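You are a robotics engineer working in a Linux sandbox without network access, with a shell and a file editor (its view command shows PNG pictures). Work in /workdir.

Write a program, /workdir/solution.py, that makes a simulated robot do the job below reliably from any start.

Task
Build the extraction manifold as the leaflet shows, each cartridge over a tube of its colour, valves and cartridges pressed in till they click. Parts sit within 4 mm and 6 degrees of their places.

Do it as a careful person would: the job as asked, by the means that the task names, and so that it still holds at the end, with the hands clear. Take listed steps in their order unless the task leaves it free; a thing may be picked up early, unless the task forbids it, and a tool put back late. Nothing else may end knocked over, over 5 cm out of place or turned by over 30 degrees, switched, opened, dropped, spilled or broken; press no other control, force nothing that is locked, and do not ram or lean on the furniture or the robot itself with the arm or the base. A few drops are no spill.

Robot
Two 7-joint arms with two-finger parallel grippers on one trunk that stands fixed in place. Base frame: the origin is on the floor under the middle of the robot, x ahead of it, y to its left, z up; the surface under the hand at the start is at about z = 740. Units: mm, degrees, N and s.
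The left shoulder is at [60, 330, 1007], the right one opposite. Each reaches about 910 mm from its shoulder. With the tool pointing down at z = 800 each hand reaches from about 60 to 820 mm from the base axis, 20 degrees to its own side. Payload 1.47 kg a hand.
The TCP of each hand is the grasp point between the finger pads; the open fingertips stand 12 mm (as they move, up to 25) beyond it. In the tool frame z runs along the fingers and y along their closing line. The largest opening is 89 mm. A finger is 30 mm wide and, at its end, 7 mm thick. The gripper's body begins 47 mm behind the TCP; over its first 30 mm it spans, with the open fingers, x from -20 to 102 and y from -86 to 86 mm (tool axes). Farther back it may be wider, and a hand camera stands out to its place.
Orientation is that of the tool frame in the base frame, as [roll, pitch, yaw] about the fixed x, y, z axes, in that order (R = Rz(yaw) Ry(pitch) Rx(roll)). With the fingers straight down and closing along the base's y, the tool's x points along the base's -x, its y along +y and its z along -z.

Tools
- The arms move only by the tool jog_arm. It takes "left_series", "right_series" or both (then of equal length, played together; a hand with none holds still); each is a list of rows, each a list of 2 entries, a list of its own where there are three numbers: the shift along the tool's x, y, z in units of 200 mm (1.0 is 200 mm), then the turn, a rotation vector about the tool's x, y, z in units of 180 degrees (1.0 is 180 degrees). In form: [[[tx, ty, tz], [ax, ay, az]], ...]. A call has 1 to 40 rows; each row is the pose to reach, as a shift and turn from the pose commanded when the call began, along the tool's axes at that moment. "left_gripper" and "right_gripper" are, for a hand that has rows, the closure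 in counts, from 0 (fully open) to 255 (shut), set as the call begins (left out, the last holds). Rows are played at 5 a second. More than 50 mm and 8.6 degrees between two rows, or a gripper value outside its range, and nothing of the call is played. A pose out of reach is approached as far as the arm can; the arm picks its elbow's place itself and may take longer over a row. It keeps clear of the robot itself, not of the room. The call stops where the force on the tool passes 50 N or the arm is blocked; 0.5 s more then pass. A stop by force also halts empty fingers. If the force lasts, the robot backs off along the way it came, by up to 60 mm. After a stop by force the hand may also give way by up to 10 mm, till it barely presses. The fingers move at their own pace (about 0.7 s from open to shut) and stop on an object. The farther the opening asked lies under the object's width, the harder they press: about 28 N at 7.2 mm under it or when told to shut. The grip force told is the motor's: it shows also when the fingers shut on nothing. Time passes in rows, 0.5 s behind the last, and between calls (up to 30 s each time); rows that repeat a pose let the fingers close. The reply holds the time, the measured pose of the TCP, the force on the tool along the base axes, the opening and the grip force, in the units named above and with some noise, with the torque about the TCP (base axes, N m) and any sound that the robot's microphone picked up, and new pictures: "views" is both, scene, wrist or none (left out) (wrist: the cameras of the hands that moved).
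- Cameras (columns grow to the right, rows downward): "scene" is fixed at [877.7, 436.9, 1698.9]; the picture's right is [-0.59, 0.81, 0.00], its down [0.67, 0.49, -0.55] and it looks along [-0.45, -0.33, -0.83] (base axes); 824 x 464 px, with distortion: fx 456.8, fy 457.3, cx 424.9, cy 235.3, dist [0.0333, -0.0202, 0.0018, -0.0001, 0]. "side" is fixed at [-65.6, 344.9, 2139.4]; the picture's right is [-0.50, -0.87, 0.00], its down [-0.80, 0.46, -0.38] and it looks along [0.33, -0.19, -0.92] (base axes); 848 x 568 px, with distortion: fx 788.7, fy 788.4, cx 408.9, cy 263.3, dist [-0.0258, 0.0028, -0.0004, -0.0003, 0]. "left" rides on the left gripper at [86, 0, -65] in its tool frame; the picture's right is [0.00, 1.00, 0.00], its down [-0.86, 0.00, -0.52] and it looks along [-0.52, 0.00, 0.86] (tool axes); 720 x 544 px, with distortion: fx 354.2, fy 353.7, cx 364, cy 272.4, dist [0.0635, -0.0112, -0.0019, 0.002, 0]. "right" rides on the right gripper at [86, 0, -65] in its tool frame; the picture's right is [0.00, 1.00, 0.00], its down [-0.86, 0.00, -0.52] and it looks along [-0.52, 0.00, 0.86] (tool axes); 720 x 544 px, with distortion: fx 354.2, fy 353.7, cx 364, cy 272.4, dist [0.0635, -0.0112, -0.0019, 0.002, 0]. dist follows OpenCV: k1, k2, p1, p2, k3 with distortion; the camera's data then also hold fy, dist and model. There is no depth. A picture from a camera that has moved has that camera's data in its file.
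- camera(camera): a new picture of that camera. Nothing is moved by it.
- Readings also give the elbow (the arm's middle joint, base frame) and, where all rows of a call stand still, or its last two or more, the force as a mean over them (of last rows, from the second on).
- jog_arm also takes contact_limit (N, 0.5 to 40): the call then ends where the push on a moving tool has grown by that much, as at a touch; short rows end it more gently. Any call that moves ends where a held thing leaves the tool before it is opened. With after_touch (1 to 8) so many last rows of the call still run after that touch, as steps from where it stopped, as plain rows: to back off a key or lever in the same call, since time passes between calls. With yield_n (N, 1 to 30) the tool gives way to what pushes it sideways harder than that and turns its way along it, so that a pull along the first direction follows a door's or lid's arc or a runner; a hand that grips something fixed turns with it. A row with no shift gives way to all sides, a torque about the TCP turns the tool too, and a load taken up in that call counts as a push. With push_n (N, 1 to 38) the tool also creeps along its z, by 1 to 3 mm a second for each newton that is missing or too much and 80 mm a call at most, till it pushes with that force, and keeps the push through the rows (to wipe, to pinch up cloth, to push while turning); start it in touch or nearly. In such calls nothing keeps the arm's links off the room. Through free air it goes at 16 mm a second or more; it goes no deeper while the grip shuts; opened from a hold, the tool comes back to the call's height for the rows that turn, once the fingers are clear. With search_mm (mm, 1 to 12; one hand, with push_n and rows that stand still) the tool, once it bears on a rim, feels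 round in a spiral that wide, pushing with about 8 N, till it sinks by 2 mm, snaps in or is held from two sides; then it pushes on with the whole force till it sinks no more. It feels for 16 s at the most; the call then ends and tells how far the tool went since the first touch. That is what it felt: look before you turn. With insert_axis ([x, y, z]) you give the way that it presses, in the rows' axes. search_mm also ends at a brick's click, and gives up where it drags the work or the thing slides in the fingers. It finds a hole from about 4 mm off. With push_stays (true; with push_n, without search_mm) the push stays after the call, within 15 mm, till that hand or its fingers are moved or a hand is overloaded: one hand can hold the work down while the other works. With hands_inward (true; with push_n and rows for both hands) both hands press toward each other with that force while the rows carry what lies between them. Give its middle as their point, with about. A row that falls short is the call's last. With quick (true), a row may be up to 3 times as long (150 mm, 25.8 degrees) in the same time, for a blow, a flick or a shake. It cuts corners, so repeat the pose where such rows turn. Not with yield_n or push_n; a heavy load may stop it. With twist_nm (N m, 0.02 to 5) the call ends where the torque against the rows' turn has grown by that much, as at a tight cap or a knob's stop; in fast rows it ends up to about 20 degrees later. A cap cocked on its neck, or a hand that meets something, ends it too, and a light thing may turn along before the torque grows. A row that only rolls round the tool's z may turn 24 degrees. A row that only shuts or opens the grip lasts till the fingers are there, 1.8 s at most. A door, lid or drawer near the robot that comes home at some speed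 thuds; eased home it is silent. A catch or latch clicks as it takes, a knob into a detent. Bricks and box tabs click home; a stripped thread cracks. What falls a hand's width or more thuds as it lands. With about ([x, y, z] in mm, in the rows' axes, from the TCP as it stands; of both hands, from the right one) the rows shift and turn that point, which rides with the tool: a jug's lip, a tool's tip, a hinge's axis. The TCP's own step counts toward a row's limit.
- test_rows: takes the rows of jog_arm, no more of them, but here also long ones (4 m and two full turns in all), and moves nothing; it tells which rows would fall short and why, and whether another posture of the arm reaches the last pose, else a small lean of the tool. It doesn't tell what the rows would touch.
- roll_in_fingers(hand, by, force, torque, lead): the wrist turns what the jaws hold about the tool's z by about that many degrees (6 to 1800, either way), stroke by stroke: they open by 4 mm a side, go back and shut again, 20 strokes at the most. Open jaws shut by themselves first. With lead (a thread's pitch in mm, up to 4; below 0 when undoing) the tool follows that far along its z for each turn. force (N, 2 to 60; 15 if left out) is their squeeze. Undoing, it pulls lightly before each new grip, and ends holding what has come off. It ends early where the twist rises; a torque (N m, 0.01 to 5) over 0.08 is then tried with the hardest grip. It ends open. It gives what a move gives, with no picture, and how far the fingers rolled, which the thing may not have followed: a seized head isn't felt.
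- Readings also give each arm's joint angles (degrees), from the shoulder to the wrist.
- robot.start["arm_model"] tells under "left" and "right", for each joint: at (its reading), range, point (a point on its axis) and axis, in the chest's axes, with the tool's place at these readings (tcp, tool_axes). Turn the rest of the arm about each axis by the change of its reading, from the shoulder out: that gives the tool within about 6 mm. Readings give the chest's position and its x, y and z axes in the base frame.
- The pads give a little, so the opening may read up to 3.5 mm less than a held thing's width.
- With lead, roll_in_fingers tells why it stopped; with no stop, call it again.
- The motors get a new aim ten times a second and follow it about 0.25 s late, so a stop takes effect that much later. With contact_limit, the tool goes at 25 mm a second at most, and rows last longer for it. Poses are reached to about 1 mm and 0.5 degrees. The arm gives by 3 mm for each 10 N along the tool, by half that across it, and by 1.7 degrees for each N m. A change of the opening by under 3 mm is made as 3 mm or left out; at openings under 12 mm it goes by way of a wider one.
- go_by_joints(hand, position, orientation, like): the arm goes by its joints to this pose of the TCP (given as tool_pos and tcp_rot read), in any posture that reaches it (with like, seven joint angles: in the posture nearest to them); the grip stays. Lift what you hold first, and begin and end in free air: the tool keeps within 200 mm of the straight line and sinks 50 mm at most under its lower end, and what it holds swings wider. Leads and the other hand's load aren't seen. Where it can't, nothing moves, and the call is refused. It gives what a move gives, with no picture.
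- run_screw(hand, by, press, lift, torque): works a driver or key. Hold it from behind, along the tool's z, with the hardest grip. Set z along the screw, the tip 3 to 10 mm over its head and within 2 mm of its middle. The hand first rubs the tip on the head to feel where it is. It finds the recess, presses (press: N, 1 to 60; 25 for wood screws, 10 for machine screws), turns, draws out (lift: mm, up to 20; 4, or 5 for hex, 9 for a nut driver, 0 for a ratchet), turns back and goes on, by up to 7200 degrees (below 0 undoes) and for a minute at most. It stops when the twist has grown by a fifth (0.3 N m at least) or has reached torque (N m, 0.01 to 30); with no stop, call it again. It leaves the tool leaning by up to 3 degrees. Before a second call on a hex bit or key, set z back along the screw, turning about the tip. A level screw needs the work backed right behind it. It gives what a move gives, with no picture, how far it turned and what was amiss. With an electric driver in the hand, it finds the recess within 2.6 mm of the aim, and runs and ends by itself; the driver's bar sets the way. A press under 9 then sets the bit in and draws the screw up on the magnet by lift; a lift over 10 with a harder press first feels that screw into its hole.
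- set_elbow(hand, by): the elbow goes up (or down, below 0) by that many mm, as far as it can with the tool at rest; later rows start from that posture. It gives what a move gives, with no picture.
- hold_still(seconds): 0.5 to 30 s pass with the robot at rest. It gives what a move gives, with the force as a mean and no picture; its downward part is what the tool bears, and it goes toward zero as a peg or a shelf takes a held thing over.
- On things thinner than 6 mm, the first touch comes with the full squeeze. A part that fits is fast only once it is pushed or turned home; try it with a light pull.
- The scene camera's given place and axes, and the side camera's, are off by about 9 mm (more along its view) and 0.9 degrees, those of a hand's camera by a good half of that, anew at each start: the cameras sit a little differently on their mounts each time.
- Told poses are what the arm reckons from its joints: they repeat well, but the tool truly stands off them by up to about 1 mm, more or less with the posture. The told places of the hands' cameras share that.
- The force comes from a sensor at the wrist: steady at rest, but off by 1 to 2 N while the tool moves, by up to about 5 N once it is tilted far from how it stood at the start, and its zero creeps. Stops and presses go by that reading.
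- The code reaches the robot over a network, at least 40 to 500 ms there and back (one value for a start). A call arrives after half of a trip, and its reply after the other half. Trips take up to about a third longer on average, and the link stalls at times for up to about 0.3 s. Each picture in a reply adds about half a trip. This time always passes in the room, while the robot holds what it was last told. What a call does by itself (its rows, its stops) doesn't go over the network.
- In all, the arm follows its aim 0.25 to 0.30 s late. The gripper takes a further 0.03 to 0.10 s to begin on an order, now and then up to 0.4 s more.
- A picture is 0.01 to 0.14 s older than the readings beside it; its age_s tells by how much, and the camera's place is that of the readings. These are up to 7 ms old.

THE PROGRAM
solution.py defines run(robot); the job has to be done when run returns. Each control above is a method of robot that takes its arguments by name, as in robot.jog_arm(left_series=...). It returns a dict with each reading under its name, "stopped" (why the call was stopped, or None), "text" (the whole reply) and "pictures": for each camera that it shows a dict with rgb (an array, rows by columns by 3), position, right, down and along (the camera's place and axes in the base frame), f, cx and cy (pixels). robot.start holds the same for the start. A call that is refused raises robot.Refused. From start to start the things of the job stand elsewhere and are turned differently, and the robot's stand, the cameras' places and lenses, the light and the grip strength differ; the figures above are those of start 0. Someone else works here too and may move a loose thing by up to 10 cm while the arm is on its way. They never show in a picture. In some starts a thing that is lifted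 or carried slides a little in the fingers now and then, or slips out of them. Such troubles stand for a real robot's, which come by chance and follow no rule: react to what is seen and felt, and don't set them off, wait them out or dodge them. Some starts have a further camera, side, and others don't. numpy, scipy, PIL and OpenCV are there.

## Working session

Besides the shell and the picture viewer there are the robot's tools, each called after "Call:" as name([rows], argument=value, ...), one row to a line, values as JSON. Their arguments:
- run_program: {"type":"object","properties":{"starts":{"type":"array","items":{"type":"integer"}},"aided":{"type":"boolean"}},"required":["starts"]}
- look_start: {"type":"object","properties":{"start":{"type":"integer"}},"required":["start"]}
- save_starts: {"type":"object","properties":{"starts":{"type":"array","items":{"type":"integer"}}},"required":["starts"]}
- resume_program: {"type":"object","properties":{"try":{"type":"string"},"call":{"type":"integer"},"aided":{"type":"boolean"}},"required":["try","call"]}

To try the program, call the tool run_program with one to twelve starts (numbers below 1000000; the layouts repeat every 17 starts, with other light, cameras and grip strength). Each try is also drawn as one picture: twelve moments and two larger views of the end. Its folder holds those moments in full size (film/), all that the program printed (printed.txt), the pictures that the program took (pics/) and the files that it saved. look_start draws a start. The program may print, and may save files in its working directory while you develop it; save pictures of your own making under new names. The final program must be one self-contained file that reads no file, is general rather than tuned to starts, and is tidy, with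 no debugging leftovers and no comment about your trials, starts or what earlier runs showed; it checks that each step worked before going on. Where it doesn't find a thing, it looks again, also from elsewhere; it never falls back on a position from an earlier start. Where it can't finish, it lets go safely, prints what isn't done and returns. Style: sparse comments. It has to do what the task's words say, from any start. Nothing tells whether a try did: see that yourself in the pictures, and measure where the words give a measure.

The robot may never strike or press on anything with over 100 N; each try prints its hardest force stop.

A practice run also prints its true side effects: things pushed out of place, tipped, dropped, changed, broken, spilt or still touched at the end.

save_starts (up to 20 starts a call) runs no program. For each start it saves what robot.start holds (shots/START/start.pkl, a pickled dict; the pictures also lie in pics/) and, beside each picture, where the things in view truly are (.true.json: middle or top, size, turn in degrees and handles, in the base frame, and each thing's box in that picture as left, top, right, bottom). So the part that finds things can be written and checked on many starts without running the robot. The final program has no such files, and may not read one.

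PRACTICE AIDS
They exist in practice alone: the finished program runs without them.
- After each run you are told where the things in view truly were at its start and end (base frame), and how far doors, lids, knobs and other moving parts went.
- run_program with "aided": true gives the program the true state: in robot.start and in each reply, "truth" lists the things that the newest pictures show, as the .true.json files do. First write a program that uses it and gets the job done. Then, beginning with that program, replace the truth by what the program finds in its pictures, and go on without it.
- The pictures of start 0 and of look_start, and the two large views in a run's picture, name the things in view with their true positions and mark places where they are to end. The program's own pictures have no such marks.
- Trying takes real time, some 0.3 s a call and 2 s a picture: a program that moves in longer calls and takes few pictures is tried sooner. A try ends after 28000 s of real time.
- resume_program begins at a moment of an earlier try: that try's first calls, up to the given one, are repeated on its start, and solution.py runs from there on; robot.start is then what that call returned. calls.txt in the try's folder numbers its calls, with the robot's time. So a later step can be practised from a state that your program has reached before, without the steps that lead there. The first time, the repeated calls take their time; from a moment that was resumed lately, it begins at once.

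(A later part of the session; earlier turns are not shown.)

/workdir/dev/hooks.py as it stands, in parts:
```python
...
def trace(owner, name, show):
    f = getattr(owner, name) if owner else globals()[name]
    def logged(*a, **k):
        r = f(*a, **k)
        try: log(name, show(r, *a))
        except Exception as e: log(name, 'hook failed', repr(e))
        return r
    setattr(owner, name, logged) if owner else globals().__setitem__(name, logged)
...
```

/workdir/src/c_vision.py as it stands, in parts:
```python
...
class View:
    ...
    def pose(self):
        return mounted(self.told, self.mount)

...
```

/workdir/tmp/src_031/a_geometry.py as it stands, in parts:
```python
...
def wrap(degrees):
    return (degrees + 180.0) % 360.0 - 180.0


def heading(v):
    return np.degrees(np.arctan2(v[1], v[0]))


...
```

```bash
cd /workdir && cat src/e_arm.py; sed -n 312,324p src/g_job.py; cat dev/wrap.py dev/hooks.py build.py tmp/a9.py tmp/t8.py
```

```text
# ---------------------------------------------------------------- arms

CLUTTER = span(2000, 2000, (0, TABLE + 115))
GIVE_ALONG, GIVE_ACROSS, GIVE_OUTWARD = 0.3, 0.15, 0.2
AIMS = (0, 0), (20, 0), (40, 0), (0, -25)  # the camera's pitch, and the angle of the target off its axis


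class Setback(Exception):
    """A step that did not work out and may be tried again."""


class Chain:
    """Kinematics of one arm."""

    def __init__(self, model, chest):
        self.at, self.limits = np.array(model["at"]), np.array(model["range"])
        self.points, self.axes = chest(model["point"]), unit(model["axis"]) @ chest.R.T
        self.tool = chest @ Pose(model["tcp"], Rotation.from_matrix(np.array(model["tool_axes"]).T).as_matrix())
        self.shoulder = self.points[0]

    def forward(self, q):
        R, t = np.eye(3), np.zeros(3)
        points, axes = np.zeros((2, 7, 3))
        for i in range(7):
            points[i], axes[i] = R @ self.points[i] + t, R @ self.axes[i]
            R = R @ turn(self.axes[i], q[i] - self.at[i])
            t = points[i] - R @ self.points[i]
        return Pose(t, R) @ self.tool, points, axes

    def solve(self, pose, q, margin=8):
        """Joint angles near q, with the same swivel, that keep that margin from their limits; or None."""
        q, free = np.array(q, float), [0, 1, 3, 4, 5, 6]
        for _ in range(25):
            tool, points, axes = self.forward(q)
            error = np.r_[pose.p - tool.p, 200 * np.radians(rotvec(pose.R @ tool.R.T))]
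            if length(error) < 0.1:
                q[6] = wrap(q[6])
                return q if min(*(q - self.limits[:, 0]), *(self.limits[:, 1] - q), q[3] - 20) > margin else None
            J = np.c_[cross(axes, tool.p - points), 200 * axes][free].T
            step = np.degrees(J.T @ np.linalg.solve(J @ J.T + 25 * np.eye(6), error))
            q[free] += step * min(1.0, 30 / np.abs(step).max())
        return None

    def postures(self, pose, margin=8):
        """Elbow-up joint angles for a pose, the most upright first."""
        wrist = pose.p - 250 * pose.R[:, 2] - self.shoulder
        reach = np.hypot(*wrist[:2])
        for swivel in (0, 25, -25, 50, -50) if reach < 800 else ():
            q = np.array([heading(wrist) * self.axes[0, 2] - swivel, (reach - 480) / 4.5, swivel,
                          np.clip(225 - reach / 4, 45, 170), 0, 70, 0])
            twist = self.forward(q)[0].R.T @ pose.R
            q[6] = heading((twist[0, 0] + twist[1, 1], twist[1, 0] - twist[0, 1]))
            q = self.solve(pose, q * np.r_[np.ones(6), np.sign(self.axes[6] @ self.tool.R[:, 2])], margin)
            if q is not None:
                yield q

    def reaches(self, *poses):
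        """Whether the poses can be reached one from the other."""
        return any(all(self.solve(pose, q) is not None for pose in poses[1:]) for q in self.postures(poses[0]))


@functools.lru_cache(None)
def gripper_skin(width):
    boxes = gripper(width)
    return np.vstack([box.skin(8) for box in boxes[:8]] + [box.skin(18) for box in boxes[8:]])


class Arm:
    """One arm with its camera. `load` is what it holds, in the tool frame."""

    def __init__(self, robot, side, bench):
        self.robot, self.side, self.bench = robot, side, bench
        chest = Pose(robot.start["chest position"], np.array(robot.start["chest axes"]).T)
        self.chain = Chain(robot.start["arm_model"][side], chest)
        self.sign = 1 if side == "left" else -1
        self.home = Pose((330, self.sign * 540, 1090), downward(self.sign * 120))
        self.mount, self.other = np.zeros(6), None
        self.load, self.grasp, self.clicked, self.barred = None, None, False, []
        self.read(robot.start)

    def read(self, reply):
        R = Rotation.from_euler("xyz", reply[f"{self.side}_tcp_rot"], degrees=True).as_matrix()
        self.reply, self.pose = reply, Pose(reply[f"{self.side}_tool_pos"], R)
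        self.width, self.force = reply[f"{self.side}_width"], np.array(reply[f"{self.side}_ft_force"])
        self.joints = np.array(reply[f"{self.side}_joint angles"])
        self.clicked |= "snap" in str(reply.get("heard"))

    def command(self, name, **arguments):
        reply = getattr(self.robot, name)(**arguments)
        self.read(reply)
        self.other.read(reply)
        for arm in (self, self.other):
            if arm.load and arm.width < 5:
                lost, arm.load = arm.load, None
                raise Setback(f"the {lost} slipped out of the {arm.side} hand")

    def boxes(self):
        return [box.moved(self.pose) for box in gripper(self.width)]

    def held(self):
        return self.load.at(self.pose @ self.load.pose)

    def holds(self, thing):
        self.load = thing.at(self.pose.inverse() @ thing.pose)

    def carrying(self, pose):
        """The hand's pose that puts the load at the given one."""
        return pose @ self.load.pose.inverse()

    def reaches(self, *poses):
        """Whether the poses are within reach, and unlike any that the arm failed to get to."""
        return not any(alike(pose, other, 40) for pose in poses for other in self.barred) and self.chain.reaches(*poses)

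    def awkwardness(self, pose):
        """Least where the camera stands on the far side of the hand."""
        return pose.R[:, 0] @ (self.chain.shoulder - pose.p)

    def skin(self, width=None):
        points = gripper_skin(round(self.width if width is None else width))
        return np.vstack([points, self.load.pose(self.load.shape.points)]) if self.load else points

    def play(self, rows, width=None, **options):
        """Plays shifts and turns (tool axes); tells whether the move was stopped."""
        options[f"{self.side}_series"] = [[(shift / 200).tolist(), (twist / 180).tolist()] for shift, twist in rows]
        if width is not None:
            options[f"{self.side}_gripper"] = int(np.clip(round((89.5 - width) / 0.353), 0, 255))
        self.command("jog_arm", **options)
        return bool(self.reply["stopped"])

    def nudge(self, shift=0 * Z, twist=0 * Z, step=35.0, rest=0, **options):
        """Shifts and turns the aim in a straight line (base axes)."""
        count = int(max(1, np.ceil(length(shift) / step), np.ceil(length(twist) / 8)))
        rows = [(shift @ self.pose.R * k / count, twist @ self.pose.R * k / count) for k in range(1, count + 1)]
        return self.play(rows + rows[-1:] * rest, **options)

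    def jog(self, pose, **options):
        stopped = self.nudge(pose.p - self.pose.p, rotvec(pose.R @ self.pose.R.T), **options)
        if "contact_limit" not in options and length(pose.p - self.pose.p) > 6:
            raise Setback(f"the {self.side} hand fell short of its aim")
        return stopped

    def feel(self, pose, limit=4.0, step=5.0):
        """Moves slowly toward a pose until it touches something; returns the way that is left."""
        self.jog(pose, step=max(step, length(pose.p - self.pose.p) / 38), contact_limit=limit)
        return length(pose.p - self.pose.p)

    def descend(self, pose, *legs, limit=3.0):
        """Feels down toward a pose in legs, each a height and a step that corrects the error of the last.

        Returns the height at which it touched something, or None.
        """
        for height, step in legs:
            if height < self.pose.p[2] - pose.p[2]:
                self.feel(pose + height * Z, limit, step)
                if self.reply["stopped"]:
                    return self.pose.p[2] - pose.p[2]
        return None

    def grip(self, thing, widths):
        if self.nudge(width=0, rest=4):
            self.nudge(width=0, rest=4)
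        if not widths[0] < self.width < widths[1]:
            raise Setback(f"the {self.side} hand did not get hold of the {thing}")
        self.holds(thing)

    def open(self, width):
        self.load = None
        self.nudge(width=width, rest=2)

    def look(self):
        self.nudge(views="wrist", width=None if self.load else 89, rest=4 * (not self.load and self.width < 80))
        return View(self.reply["pictures"][self.side], self.mount, self.boxes()[:8])

    def obstacles(self):
        return [CLUTTER, *self.bench.boxes(), *self.other.boxes(), *(self.other.held().boxes() if self.other.load else [])]

    def above(self, pose, width=None):
        """The lowest pose straight above this one that stands in free air."""
        points, boxes, rise = pose(self.skin(width)), [CLUTTER, *self.bench.boxes()], 0.0
        while (room := clearance(points + rise * Z, boxes, 30).min()) < 27 and rise < 400:
            rise += 29 - room
        return pose + rise * Z

    def rise(self):
        shift = self.above(self.pose).p - self.pose.p
        if shift[2] > 6:
            self.nudge(shift)

    def sweeps_free(self, q0, q1):
        points, count = self.skin()[::3], 3 + int(np.abs(q1 - q0) @ (1.5, 1, 1, 1, 1, 1, 0.5) / 6)
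        path = np.array([self.chain.forward(q)[0](points) for q in np.linspace(q0, q1, count)])
        room = clearance(path, self.obstacles(), 20).min(1)
        return room[-1] > 0 and room.min() > min(18, room[0] - 3, room[-1] - 3)

    def routes(self, goal):
        """Ways to the goal as lists of pose and joint angles, the most direct first."""
        def raised(pose, near, z):
            high = pose + (z - pose.p[2]) * Z
            return [(high, self.chain.solve(high, near, 3))] if z > pose.p[2] + 15 else []

        low = min(self.pose.p[2], goal.p[2])
        home = [(self.home, q) for q in itertools.islice(self.chain.postures(self.home), 1)]
        postures = list(self.chain.postures(goal)) or list(self.chain.postures(goal, 5))
        for detour, q, level in itertools.product(([], home), postures[:3], (0, 40, 90, 150, 220)):
            route = raised(self.pose, self.joints, low + level) + detour + raised(goal, q, low + level) + [(goal, q)]
            joints = [self.joints] + [q for _, q in route]
            if all(q is not None for q in joints) and all(map(self.sweeps_free, joints, joints[1:])):
                yield route

    def glide(self, q):
        """Follows in rows the way that the joints would take."""
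        for part in np.split(np.linspace(self.joints, q, 61)[1:], 2):
            poses = [self.pose.inverse() @ self.chain.forward(angles)[0] for angles in part]
            self.play([(pose.p, rotvec(pose.R)) for pose in poses])

    def travel(self, goal):
        """Goes to a pose in free air by the joints."""
        self.rise()
        for pose, q in next(self.routes(goal), ()):
            angles = Rotation.from_matrix(pose.R).as_euler("xyz", degrees=True)
            try:
                self.command("go_by_joints", hand=self.side, position=pose.p.tolist(),
                             orientation=angles.tolist(), like=q.tolist())
            except self.robot.Refused:
                self.glide(q)
                self.nudge(pose.p - self.pose.p, rotvec(pose.R @ self.pose.R.T))
            if not alike(pose, self.pose, 6):
                break
        if not alike(goal, self.pose, 6):
            self.barred.append(goal)
            raise Setback(f"the {self.side} arm found no free way")

    def park(self):
        if length(self.pose.p - self.home.p) > 10:
            self.travel(self.home)

    def viewpoints(self, points, distance, slant, boxes, facing):
        """Free poses that show the points, the clearest first, each with its line of sight."""
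        middle = (points.min(0) + points.max(0)) / 2
        inward, options = heading(self.chain.shoulder - middle), []
        for farther, (pitch, aside), yaw in itertools.product((0, 50, 110), AIMS, range(-135, 136, 45)):
            R = downward(inward + yaw, pitch - LENS_TILT)
            sight = downward(inward + yaw, pitch + aside)[:, 2]
            eye = middle - (distance + farther) * sight
            hidden = np.mean(np.any([box.hides(eye, points) for box in boxes], 0))
            cost = 300 * hidden + farther + 0.1 * abs(yaw) + 1.5 * abs(abs(pitch + aside) - slant) + abs(aside)
            options.append((cost - 300 * sight @ facing, Pose(eye - R @ LENS.p, R), sight))
        for _, pose, sight in sorted(options, key=lambda option: option[0]):
            if clearance(pose(self.skin()), self.obstacles(), 30).min() > 22 and self.reaches(pose):
                yield pose, sight

    def views_of(self, points, distance=230, slant=10, boxes=(), count=2, facing=0 * Z):
        """Pictures of the points from different sides; `facing` is the way to look, if it matters."""
        self.other.park()
        views, sights = [], []
        for pose, sight in self.viewpoints(points, distance, slant, boxes, facing):
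            if all(sight @ other < 0.93 for other in sights):
                with contextlib.suppress(Setback):
                    self.travel(pose)
                    views.append(self.look())
                    sights.append(sight)
            if len(views) == count:
                break
        return views
        if not step.shape.tap:
            return [Pose(middle)]
        # The fingers keep off the lid's knob, and the wrist off the end of its travel.
        middle -= 3 * np.sign(step.y) * (step.x == 0) * X
        grips = [Pose(middle, turn(Z, roll)) for roll in (0, 10, -10, 20, -20, 30, -30)]
        return [grip for grip in grips if all(
            self.left.reaches(hand, hand + 125 * Z) for hand in (seat @ grip @ Pose(R=turn(Z, slack)) for slack in (-6, 0, 6)))]

    def grasp_for(self, rod, arms, grips):
        return grasp_upright(rod, arms, self.bench, grips) if rod.upright else grasp_lying(rod, arms, self.bench)

    def best_grasp(self, step, grips):
        grasps = ((rod, self.grasp_for(rod, self.arms, grips)) for rod in self.choose(step))
OPT = globals().get('OPT', {})
import pickle, time as _time, traceback, sys as _sys, os as _os
np.set_printoptions(precision=1, suppress=True, linewidth=220)
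LOG = open('log.txt', 'w', buffering=1); CALLS = [0]; TRUTH = {}
def log(*a): print('  #', *a, file=LOG)
def pack(reply):
    r = dict(reply)
    r['pictures'] = {k: {**p, 'rgb': cv2.imencode('.png', p['rgb'][..., ::-1], [cv2.IMWRITE_PNG_COMPRESSION, 1])[1]} for k, p in (reply.get('pictures') or {}).items() if k in ('left', 'right', 'scene')}
    return r
def unpack(r):
    return {**r, 'pictures': {k: {**p, 'rgb': cv2.imdecode(p['rgb'], 1)[..., ::-1].copy()} for k, p in r['pictures'].items()}}
def records(path):
    import glob
    out = []
    for name in sorted(glob.glob(path[:-4] + '*.pkl')):
        with open(name, 'rb') as f:
            while True:
                try: out.append(pickle.load(f))
                except EOFError: break
    return out
class EndOfTape(BaseException): pass
class Recorder:
    def __init__(s, robot, tape=None, out='rec.pkl'):
        s.robot, s.tape, s.out = robot, tape or [], open(out, 'wb')
        s.Refused = robot.Refused if robot else type('Refused', (Exception,), {})
        first = s.tape.pop(0) if s.tape else ('start', {}, pack(robot.start))
        pickle.dump(first, s.out); s.start = unpack(first[2])
    def __getattr__(s, name):
        def call(**kw):
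            CALLS[0] += 1
            if s.tape:
                n, _, r = s.tape.pop(0)
                if n != name: log('TAPE MISMATCH', n, name); raise EndOfTape
            elif s.robot is None: raise EndOfTape
            else:
                try: r = pack(getattr(s.robot, name)(**kw))
                except s.Refused as e: r = str(e)
            if s.out.tell() > 25e6: s.out.close(); s.out = open('rec%05d.pkl' % CALLS[0], 'wb')
            pickle.dump((name, kw, r), s.out); s.out.flush()
            f = _sys._getframe(1); stack = []
            while f:
                if f.f_code.co_name not in ('nudge', 'play', 'command', 'run', 'persist', 'build', 'put', '<module>', 'plain_run', 'logged', '<genexpr>', '<listcomp>') and 'self' in f.f_locals: stack.append(f.f_code.co_name)
                f = f.f_back
            side = kw.get('hand') or ('left' if 'left_series' in kw else 'right')
            if isinstance(r, str):
                print(CALLS[0], '>'.join(stack[::-1]), 'REFUSED', r[:200], file=LOG); raise s.Refused(r)
            extra = [l[:70] for l in r['text'].split('\n') if not l.startswith(('left', 'right', 'chest', 'time', 'picture', 'truth')) and 'changed by as much' not in l and l.strip()]
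            print(CALLS[0], '>'.join(stack[::-1][-4:]), side[0], np.array(r[side + '_tool_pos']), 'F', np.array(r[side + '_ft_force']), 'w', r[side + '_width'],
                  'PIC' if r['pictures'] else '', 'touch' if 'changed by as much' in r['text'] else '', *extra, file=LOG)
            if r.get('truth'): TRUTH['now'] = r['truth']
            return unpack(r)
        return call
_print = print
def print(*a, **k):
    _print(*a, **k)
    if 'file' not in k:
        _print('>>>', *a, file=LOG); SETBACKS[0] += 1
        if SETBACKS[0] >= OPT.get('stop', 99): raise RuntimeError('dev stop')
SETBACKS = [0]
if _os.path.exists('/workdir/dev/hooks.py'): exec(open('/workdir/dev/hooks.py').read())
STATE = {}
SHAPES = {s.name: s for s in (LEAFLET, LOW_STAND, HIGH_STAND, LID, RACK, TANK, VALVE, CARTRIDGE, TUBE)}
def save_state(job):
    b = job.bench; pk = lambda t: (t.shape.name, t.pose.p, t.pose.R, t.colour)
    out = {k: [pk(t) for t in getattr(b, k)] for k in ('standing', 'loose')}
    out['built'] = [pk(t) for t in b.manifold()]
    out.update(front=b.front, mounts=[a.mount for a in job.arms], surveys=job.surveys, calls=CALLS[0])
    pickle.dump(out, open(f'state{CALLS[0]}.pkl', 'wb')); log('state', CALLS[0])
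def load_state(job, st):
    un = lambda k: [Thing(SHAPES[n], Pose(p, R), c) for n, p, R, c in st[k]]
    b = job.bench; b.standing, b.loose = un('standing'), un('loose'); b.tank, *rest = un('built')
    for t in rest:
        b.parts[min((s for s in itertools.chain(*STAGES) if s.shape is t.shape), key=lambda s: length(b.tank.pose(s.place().p) - t.pose.p))] = t
    if rest: b.tank.shape = FILLED_TANK
    b.front, job.surveys = st['front'], st['surveys']
    for a, m in zip(job.arms, st['mounts']): a.mount[:] = m
if 'Job' in globals():
    _init, _persist = Job.__init__, Job.persist
    def _new_init(self, robot):
        _init(self, robot)
        if STATE: load_state(self, STATE)
    def _new_persist(job, action, *args):
        arg = args[0] if args else None
        if isinstance(arg, Step) and arg in job.bench.parts: return True
        if STATE and isinstance(arg, list) and CALLS[0] == STATE['calls'] and (not OPT.get('audit') or len(job.bench.parts) != {TUBE: 7, VALVE: 14, CARTRIDGE: 20}[arg[0].shape]): return True
        if STATE and not args and CALLS[0] == STATE['calls'] and action.__name__ == 'sight_lid' and len(job.bench.parts) > 8: return True
        if job.bench.tank: save_state(job)
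        if isinstance(arg, Step) and len(job.bench.parts) >= OPT.get('upto', 99): raise RuntimeError('dev upto')
        return _persist(job, action, *args)
    Job.__init__, Job.persist = _new_init, _new_persist
plain_run = run
def run(robot):
    tape = None
    if REPLAY and REPLAY.count(':') == 1:
        path, n = REPLAY.split(':'); tape = records(f'/workdir/runs/{path}/rec.pkl')[:int(n) + 1]
    elif REPLAY:
        path, _, n = REPLAY.split(':'); STATE.update(pickle.load(open(f'/workdir/runs/{path}/state{n}.pkl', 'rb'))); CALLS[0] = int(n)
        pickle.dump(STATE, open('state_first.pkl', 'wb'))
    t0 = _time.time()
    try: plain_run(Recorder(robot, tape))
    except Exception: _print(traceback.format_exc()[-300:]); traceback.print_exc(file=LOG)
    _print('calls', CALLS[0], 'real %.0f cpu %.0f' % (_time.time() - t0, _time.process_time()))
def near_truth(name, p):
    ts = [t for t in TRUTH.get('now', []) if name in t['name']]
    return min(ts, key=lambda t: length(np.array(t['centre']) - p)) if ts else None
def describe(t):
    if t is None: return 'None'
    if isinstance(t.shape, Rod):
        c = t.pose((3.5, 0, 17.5) if t.shape is VALVE else (0, 0, t.shape.length / 2)); s = f'{t} {c} ax {t.pose.R[:, 2].round(2).tolist()} x {t.pose.R[:, 0].round(2).tolist()}'
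    else:
        c = t.pose((0, -15, 56.5) if t.shape in TANKS else (0, 0, {RACK: 48, LID: 29.5}.get(t.shape, 0))); s = f'{t} {c} yaw {t.pose.yaw:.1f}'
    tr = near_truth(t.shape.name, c)
    if tr and length(np.array(tr['centre']) - c) < 25: s += f" TRUE err {c - tr['centre']} yaw {tr['yaw']} tilt {tr['tilt']}"
    return s + f' sup {t.support:.2f}/{t.seen}'
def trace(owner, name, show):
    f = getattr(owner, name) if owner else globals()[name]
    def logged(*a, **k):
        r = f(*a, **k)
        try: log(name, show(r, *a))
        except Exception as e: log(name, 'hook failed', repr(e))
        return r
    setattr(owner, name, logged) if owner else globals().__setitem__(name, logged)
trace(None, 'calibrate', lambda r, v, *a: f'{r} {v[0].mount.round(2).tolist()}')
trace(None, 'find_again', lambda r, t, *a: describe(r) + (f' moved {r.pose.p - t.pose.p}' if r else ''))
trace(None, 'measure_offered', lambda r, t, v, b, axes: describe(r) + f' shift {(r.pose.p - t.pose.p) @ axes} roll {heading(r.pose.R[:, 0] @ axes):.0f} tilt {np.degrees(r.pose.R[:, 2] @ axes)[:2]}')
trace(None, 'measure_held', lambda r, t, v, axes: describe(r) + f' tipshift {(r.pose(r.shape.length * Z) - t.pose(r.shape.length * Z)) @ axes} roll {heading(r.pose.R[:, 0] @ axes):.1f} tilt {np.degrees(r.pose.R[:, 2] @ axes)[:2]}')
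trace(Job, 'inspect_rod', lambda r, *a: describe(r))
trace(Job, 'survey', lambda r, s, *a: ' '.join(f'{t}{t.pose.p[:2].round().astype(int).tolist()}{t.support:.2f}' for t in s.bench.standing + s.bench.loose))
trace(Job, 'grasp_for', lambda g, s, rod, *a: g and f'{rod} {g.arm.side} final {g.final} open {g.opening} yaw {wrap(heading(-g.pose.R[:, 0]) - heading(rod.pose.R[:, 2])):.0f} lean {np.degrees(np.arccos(-g.pose.R[2, 2].clip(-1, 1))):.0f} room {g.room(s.bench.boxes(but=rod)):.1f}')
trace(None, 'measure_slide', lambda r, t, v, axes: f'{r:.2f} ' + describe(t).split('] ')[-1])
trace(None, 'measure_seated', lambda r, t, *a: f'{r} dz {r.tip[2] - t.tip[2]:.1f} lean {lean(r):.1f} roll {wrap(r.pose.yaw - t.pose.yaw):.1f} yaw {wrap(r.pose.yaw + 90):.1f} ' + describe(r).split('TRUE')[-1])
trace(Job, 'press', lambda r, s, goal, *a: f'height {s.left.pose.p[2] - goal.p[2]:.1f} in {r} click {s.left.clicked} goal {goal.p}')
trace(Job, 'put', lambda r, s, step: '=' * 20 + describe(s.bench.parts[step]))
import glob, sys
src = '\n\n'.join(open(f).read() for f in sorted(glob.glob('/workdir/src/*.py')))
if len(sys.argv) > 1:
    args = sys.argv[2:]
    replay = [a for a in args if ':' in a]
    for a in args:
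        if a.endswith('.py'): src += '\n\n' + open(a).read()
    src += '\n\nOPT = %r\n' % {a.split('=')[0]: int(a.split('=')[1]) for a in args if '=' in a}
    src += '\n\nREPLAY = %r\n' % (replay[0] if replay else None) + open('/workdir/dev/wrap.py').read()
open('/workdir/solution.py', 'w').write(src)
"""strays in the surveys of a tape"""
exec(open('/workdir/dev/replay.py').read())
import re
REPLAY=None; os.makedirs('tmp/replay',exist_ok=True); os.chdir('tmp/replay'); exec(open('/workdir/dev/wrap.py').read()); os.chdir('/workdir')
def survey_at(run,after):
    T=tape_of(run); txt=open(f'runs/{run}/log.txt').read()
    n=max(int(k) for k in re.findall(r'# state (\d+)',txt) if int(k)<=after); st=pickle.load(open(f'runs/{run}/state{n}.pkl','rb'))
    class J: pass
    job=J(); job.bench=Bench(); job.arms=[J(),J()]
    for a in job.arms: a.mount=np.zeros(6)
    load_state(job,st); M=dict(zip(('left','right'),st['mounts']))
    ks=[int(a) for a in re.findall(r'^(\d+) \S*survey>overview>look',txt,re.M) if int(a)>after][:8]
    return job.bench,[rec_view(T,k,M) for k in ks],T
if __name__=='__main__':
    bench,V,T=survey_at(sys.argv[1],int(sys.argv[2]))
    bench.loose=find_rods(bench.wanted(),V,bench.scene()); print([str(r) for r in bench.loose])
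    for shape,colour in ((VALVE,GREEN),(CARTRIDGE,RED),(CARTRIDGE,YELLOW),(CARTRIDGE,BLUE)):
        t0=time.time()
        for s in find_strays(shape,colour,V,bench.scene()+bench.loose,(bench.front+290,100),(350,820)): print(s,s.middle,round(heading(s.pose.R[:,2])),s.floor,s.seen)
        print('--',time.time()-t0)
exec(open('/workdir/dev/lab.py').read()); exec(open('/workdir/dev/fake.py').read())
for i in map(int,sys.argv[1:]):
    b,L,R=fake_world(i); out=[]; nf=0
    job=Job.__new__(Job); job.bench=b; job.left,job.right=job.arms=[L,R]
    downs=[]; job.set_down=lambda g: downs.append(g)
    b.tank.shape=FILLED_TANK
    print(i,'grips',[[round(heading(g.R[:,0])) for g in job.grips(s)][:2] for s in STAGES[3]])
    for step in STAGES[3]+STAGES[4]:
        t0=time.time(); grips=job.grips(step)
        rod,g=next(((r,g) for r in job.choose(step) for g in [job.grasp_for(r,job.arms,grips)] if g),(None,None))
        if g is None: out.append(f'NONE {step}'); continue
        c=rod.middle[:2].round().astype(int); room=g.room(b.boxes(but=rod)); b.remove(rod)
        if not g.final:
            yaw=wrap(heading(-g.pose.R[:,0])-heading(rod.pose.R[:,2])); lean=np.degrees(np.arccos(-g.pose.R[2,2].clip(-1,1)))
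            g.arm.grasp=g; g.arm.load=rod.at(g.pose.inverse()@rod.pose); t1=time.time()
            new=(job.tip_down if rod.upright else job.lay_down)(g.arm); g.arm.load=None
            out.append(f'{rod.shape.name[0]}{c} {g.arm.side[0]} y{yaw:.0f} l{lean:.0f} o{g.opening} r{room:.1f} {t1-t0:.0f}s -> {"NOROOM" if downs[-1] is g else new.middle[:2].round().astype(int)} {time.time()-t1:.0f}s')
        else: nf+=1
        if step in (STAGES[3][0],STAGES[4][0]):
            L.load=Thing(step.shape,grips[0].inverse(),step.colour); t1=time.time()
            out.append(f'tip {job.tip_down(L).middle[:2].round()} {time.time()-t1:.0f}s'); L.load=None
    print(i,nf,' | '.join(out),flush=True)
```

```bash
cd /workdir && cat dev/fake.py dev/lab.py | head -120; (timeout 550 python3 tmp/t8.py 5 11 > tmp/t8a.txt 2>&1 &) ; timeout 500 python3 tmp/a9.py 031_start48 560; sleep 5; cat tmp/t8a.txt
```

```text
class FakeRobot:
    class Refused(Exception): pass
    def __init__(s, i): s.start = pickle.load(open(f'/workdir/shots/{i}/start.pkl', 'rb'))
def fake_world(i):
    V, M, S = load_all(i); b = Bench(); r = FakeRobot(i)
    b.standing = [t for t in S if t.shape in (LOW_STAND, HIGH_STAND, LEAFLET)]; tank = next(t for t in S if t.shape is TANK)
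    b.tank = tank; b.parts = {STAGES[2][0]: Thing(LID, tank.pose + 88 * Z)}; b.loose = [t for t in load_rods(i) if t.shape is not TUBE]; b.front = b.get(LOW_STAND).pose.p[0] - 40
    L, R = Arm(r, 'left', b), Arm(r, 'right', b); L.other, R.other = R, L
    return b, L, R
import glob, pickle, sys, time, json
sys.path.insert(0, '/workdir/dev')
for _f in sorted(glob.glob('/workdir/src/*.py')): exec(compile(open(_f).read(), _f, 'exec'))
np.set_printoptions(precision=2, suppress=True, linewidth=200)
from truth import truth
def load(name, mounts):
    d = pickle.load(open(name + '.pkl', 'rb')); d['rgb'] = cv2.imread(name + '.png')[..., ::-1].copy(); r = d['reply']
    side = min(('left', 'right'), key=lambda s: length(np.array(r[s + '_tool_pos']) - d['position']) if s + '_tool_pos' in r else 1e9)
    side = d.get('side', side)
    tool = Pose(r[side + '_tool_pos'], Rotation.from_euler('xyz', r[side + '_tcp_rot'], degrees=True).as_matrix())
    v = View(d, mounts[side], [b.moved(tool) for b in gripper(r[side + '_width'])[:8]])
    v.tool, v.side, v.name, v.reply = tool, side, name.split('/')[-1], r
    return v
def load_start(i):
    mounts = {'left': np.zeros(6), 'right': np.zeros(6)}
    return {f.split('/')[-1][:-4]: load(f[:-4], mounts) for f in sorted(glob.glob(f'/workdir/data/{i}/*.pkl'))}, mounts
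def draw(view, things=(), boxes=(), k=1, crop=None, occl=(), gamma=.8):
    im = cv2.resize((255 * (view.rgb[..., ::-1] / 255.) ** gamma).astype(np.uint8), None, fx=k, fy=k, interpolation=cv2.INTER_CUBIC)
    px = lambda uv: tuple(np.round((np.array(uv) + .5) * k - .5).astype(int).clip(-9999, 9999).tolist())
    for b in boxes:
        c = np.array(list(itertools.product((-1, 1), repeat=3))); uv = view.project(b.pose(c * b.half))
        for i in range(8):
            for j in range(i):
                if (c[i] != c[j]).sum() == 1: cv2.line(im, px(uv[i]), px(uv[j]), (0, 255, 255), 1)
    for t in things:
        m = match_edges(view, t, t.pose, 1, occl)
        if m is None: continue
        for uv, c in zip(view.project(t.pose(m[0])), m[3]): cv2.circle(im, px(uv), 1, (255, 255, 0) if c > .5 else (255, 0, 255), -1)
    if crop is not None:
        c = px(view.project(np.array(crop[0], float))); im = cv2.getRectSubPix(im, (crop[1], crop[1]), (float(c[0]), float(c[1])))
    cv2.putText(im, view.name, (3, 12), 0, .4, (0, 255, 0)); return im
def sheet(ims, c, out='/workdir/tmp/m.png'):
    ims = list(ims)
    while len(ims) % c: ims.append(ims[0] * 0)
    cv2.imwrite(out, np.vstack([np.hstack(ims[k:k + c]) for k in range(0, len(ims), c)]))
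def load_all(i):
    V, M = load_start(i); MM = pickle.load(open('/workdir/tmp/mounts.pkl', 'rb'))
    for s in M: M[s][:] = MM[i][s]
    shapes = {s.name: s for s in (LEAFLET, LOW_STAND, HIGH_STAND, LID, RACK, TANK)}
    return V, M, [Thing(shapes[n], Pose(p, R)) for n, p, R in pickle.load(open('/workdir/tmp/scenes.pkl', 'rb'))[i]]
def load_rods(i):
    shapes = {s.name: s for s in (VALVE, CARTRIDGE, TUBE)}
    return [Thing(shapes[n], Pose(p, R), c) for n, p, R, c in pickle.load(open(f'/workdir/tmp/rods{i}.pkl', 'rb'))]
def roll_of(t):
    return heading(frame(t.pose.R[:, 2], Z).T @ t.pose.R[:, 0])
def records(run):
    out = []
    for name in sorted(glob.glob(glob.glob(f'/workdir/runs/{run}*/log.txt')[0][:-7] + 'rec*.pkl')):
        with open(name, 'rb') as f:
            while True:
                try: out.append(pickle.load(f))
                except EOFError: break
    return out
def tool_of(r, side): return Pose(r[side + '_tool_pos'], Rotation.from_euler('xyz', r[side + '_tcp_rot'], degrees=True).as_matrix())
def rec_view(rec, k, mounts=None):
    r = rec[k][2]; side, p = next((s, p) for s, p in r['pictures'].items() if s in ('left', 'right'))
    v = View({**p, 'rgb': cv2.imdecode(p['rgb'], 1)[..., ::-1].copy()}, mounts[side] if mounts else np.zeros(6), [b.moved(tool_of(r, side)) for b in gripper(r[side + '_width'])[:8]])
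    v.name, v.side, v.reply, v.tool = str(k), side, r, tool_of(r, side); return v
['blue cartridge', 'blue cartridge', 'yellow cartridge', 'yellow cartridge', 'red cartridge', 'red cartridge']
-- 11.693637371063232
-- 15.542741060256958
-- 12.426112174987793
-- 10.048970460891724
5 grips [[10, 20], [20, 30], [20, 30], [0, 10], [10, 20], [10, 20]]
5 4 v[717 353] l y0 l0 o26 r10.0 1s -> [ 537 -192] 5s | tip [ 555. -210.] 0s | v[437 171] r y0 l0 o28 r4.7 0s -> [ 513 -191] 0s | v[686 201] r y0 l30 o28 r3.1 1s -> [ 638 -190] 0s | v[ 481 -101] r y82 l0 o46 r4.0 0s -> [ 517 -188] 0s | v[477  41] r y106 l15 o46 r3.7 2s -> [ 514 -191] 0s | c[606 109] r y90 l0 o84 r10.0 0s -> [ 616 -184] 0s | tip [ 555. -210.] 0s | c[650 244] l y0 l0 o26 r10.0 1s -> [ 535 -184] 4s | c[645 322] l y0 l0 o26 r10.0 1s -> [ 539 -185] 3s
11 grips [[20, -20], [-10, 20], [-10, 20], [20, -20], [-20, 30], [-10, -20]]
11 8 tip [ 475. -210.] 0s | v[380 365] r y0 l30 o26 r10.0 2s -> [416 188] 0s | v[383   5] r y-32 l0 o30 r1.9 5s -> [ 474 -192] 0s | tip [ 475. -210.] 0s | c[507 107] r y98 l0 o85 r5.1 0s -> [393 204] 0s | c[ 360 -176] r y0 l0 o26 r10.0 0s -> [ 409 -193] 0s
```

```bash
cd /workdir && grep -n -E '^>>>|# state' runs/031_start49/log.txt | tail -30; cat dev/brief.sh; ls runs | tail -20
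```

```text
74:  # state 67
101:  # state 87
128:  # state 107
155:  # state 127
182:  # state 147
209:  # state 167
236:  # state 187
250:  # state 193
278:  # state 217
299:  # state 235
363:>>> Setback: the tank is out of reach
451:  # state 363
513:  # state 415
544:>>> Setback: the valve slipped out of the left hand
601:>>> Setback: the left arm found no free way
686:  # state 563
745:  # state 612
763:>>> Setback: the valve slipped out of the right hand
787:>>> Setback: no valve is to be had
810:>>> Setback: no valve is to be had
833:>>> Setback: no valve is to be had
856:>>> Setback: no valve is to be had
879:>>> Setback: no valve is to be had
880:  # state 725
882:>>> Not done: the valve is not put in
#!/bin/bash
# brief.sh RUN : the notable lines of a log
grep -E "^  #|^>>>|heard|REFUSED|stopped|Error|File" /workdir/runs/$1/log.txt | grep -vE "find_again (stand|valve stand|lid|tank) .*moved \[ ?-?0\.[0-9]? +-?0\.|# state" | sed -E 's/ ax \[[^]]*\] x \[[^]]*\]//; s/ +/ /g; s/^ # //' | cut -c1-${2:-170}
030_start38
030_start39
030_start41
030_start42
030_start43
030_start44
030_start45
030_start6
031_start46
031_start47
031_start48
031_start49
031_start50
031_start52
031_start54
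031_start56
031_start58
031_start59
031_start60
031_start62
```

```bash
cd /workdir && grep -c REFUSED runs/031_start49/log.txt; grep REFUSED runs/031_start49/log.txt | head; tail -5 runs/031_start49/calls.txt | cut -c1-200; grep -n -E "^(724|725|726|727) " runs/031_start49/log.txt
cat >> dev/hooks.py <<'E'
trace(None, 'find_strays', lambda r, *a: ' | '.join(f'{s.middle} dir {heading(s.pose.R[:, 2]):.0f} seen {s.seen:.0f}' for s in r))
trace(None, 'grasp_anyhow', lambda g, rod, *a: g and f'{rod} {g.arm.side} at {g.pose.p} open {g.opening} yaw {wrap(heading(-g.pose.R[:, 0]) - heading(rod.pose.R[:, 2])):.0f}')
E
python3 build.py dev 031_start49::725 stop=6 upto=14
```

```text
1
365 fetch>inspect_rod>views_of>travel REFUSED it found no way there; nothing moved
721 1861.9 s go_by_joints
722 1862.7 s jog_arm
723 1865.2 s go_by_joints
724 1866.8 s jog_arm
725 1888.6 s go_by_joints
875:724 survey>overview>travel r [ 586.2 -284.1 1058.7] F [-1.6 -0.2 -0.5] w 88.3   stops so far: 2, the hardest at 50 N
876:725 survey>overview>look r [ 586.7 -285.4 1058.8] F [-1.7 -0.2 -0.3] w 88.3 PIC  stops so far: 2, the hardest at 50 N
881:726 clear>park>travel r [ 329.4 -540.2 1090.5] F [-1.1  0.4  0.4] w 88.3   stops so far: 2, the hardest at 50 N
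```

Call:
resume_program(try="031_start49", call=724, aided=true)

```text
start 49: the program ran to its end; ended at 3186 s after 456 calls; force stops 1, the hardest at 50 N; side effects: none; picture: runs/032_start49/film.png
truly, at the start (base frame, mm): manifold tank middle [524.0, 216.0, 796.0], turned -101.0 degrees; collection rack middle [568.0, 465.0, 788.0], turned 109.0 degrees; manifold lid middle [385.0, 479.0, 770.0], turned -86.0 degrees; red collection tube middle [605.0, -60.0, 787.0], turned 90.0 degrees; yellow collection tube middle [605.0, 60.0, 787.0], turned 90.0 degrees; blue collection tube middle [605.0, -140.0, 787.0], turned 90.0 degrees; red collection tube middle [605.0, 20.0, 787.0], turned 90.0 degrees; yellow collection tube middle [605.0, -100.0, 787.0], turned 90.0 degrees; blue collection tube middle [605.0, -20.0, 787.0], turned 90.0 degrees; slip valve middle [396.0, 248.0, 748.0], turned -66.0 degrees; slip valve middle [674.0, 262.0, 745.0], turned -109.0 degrees; slip valve middle [434.0, -44.0, 748.0], turned 146.0 degrees; slip valve middle [365.0, 187.0, 745.0], turned -25.0 degrees; slip valve middle [300.0, -76.0, 745.0], turned -15.0 degrees; slip valve middle [307.0, -182.0, 748.0], turned 104.0 degrees; red sorbent cartridge middle [365.0, 133.0, 749.0], turned 52.0 degrees
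truly, at the end (base frame, mm): manifold tank middle [524.0, 216.0, 796.0], turned -101.0 degrees; collection rack middle [539.0, 213.0, 799.0], turned 78.0 degrees; manifold lid middle [538.0, 214.0, 858.0], turned -101.0 degrees; red collection tube middle [526.0, 263.0, 797.0], turned 114.0 degrees; yellow collection tube middle [562.0, 208.0, 797.0], turned 104.0 degrees; blue collection tube middle [506.0, 172.0, 797.0], turned -30.0 degrees; red collection tube middle [572.0, 253.0, 797.0], turned 108.0 degrees; yellow collection tube middle [516.0, 218.0, 797.0], turned 117.0 degrees; blue collection tube middle [552.0, 162.0, 797.0], turned 111.0 degrees; slip valve middle [576.0, -290.0, 749.0], turned -86.0 degrees; slip valve middle [567.0, 255.0, 875.0], turned -110.0 degrees; slip valve middle [510.0, 219.0, 875.0], turned -89.0 degrees; slip valve middle [520.0, 264.0, 875.0], turned -102.0 degrees; slip valve middle [562.0, 213.0, 877.0], turned -177.0 degrees; slip valve middle [549.0, 166.0, 878.0], turned -120.0 degrees; red sorbent cartridge middle [365.0, 133.0, 749.0], turned 52.0 degrees
Setback: no valve is to be had
Setback: no valve is to be had
Setback: no valve is to be had
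Setback: no valve is to be had
Setback: no valve is to be had
Setback: no valve is to be had
", line 1927, in persist
    print("Setback:", setback)
    ~~~~~^^^^^^^^^^^^^^^^^^^^^
  File "solution.py", line 2037, in print
    if SETBACKS[0] >= OPT.get('stop', 99): raise RuntimeError('dev stop')
                                           ^^^^^^^^^^^^^^^^^^^^^^^^^^^^^^
RuntimeError: dev stop

calls 1181 real 1185 cpu 336
```

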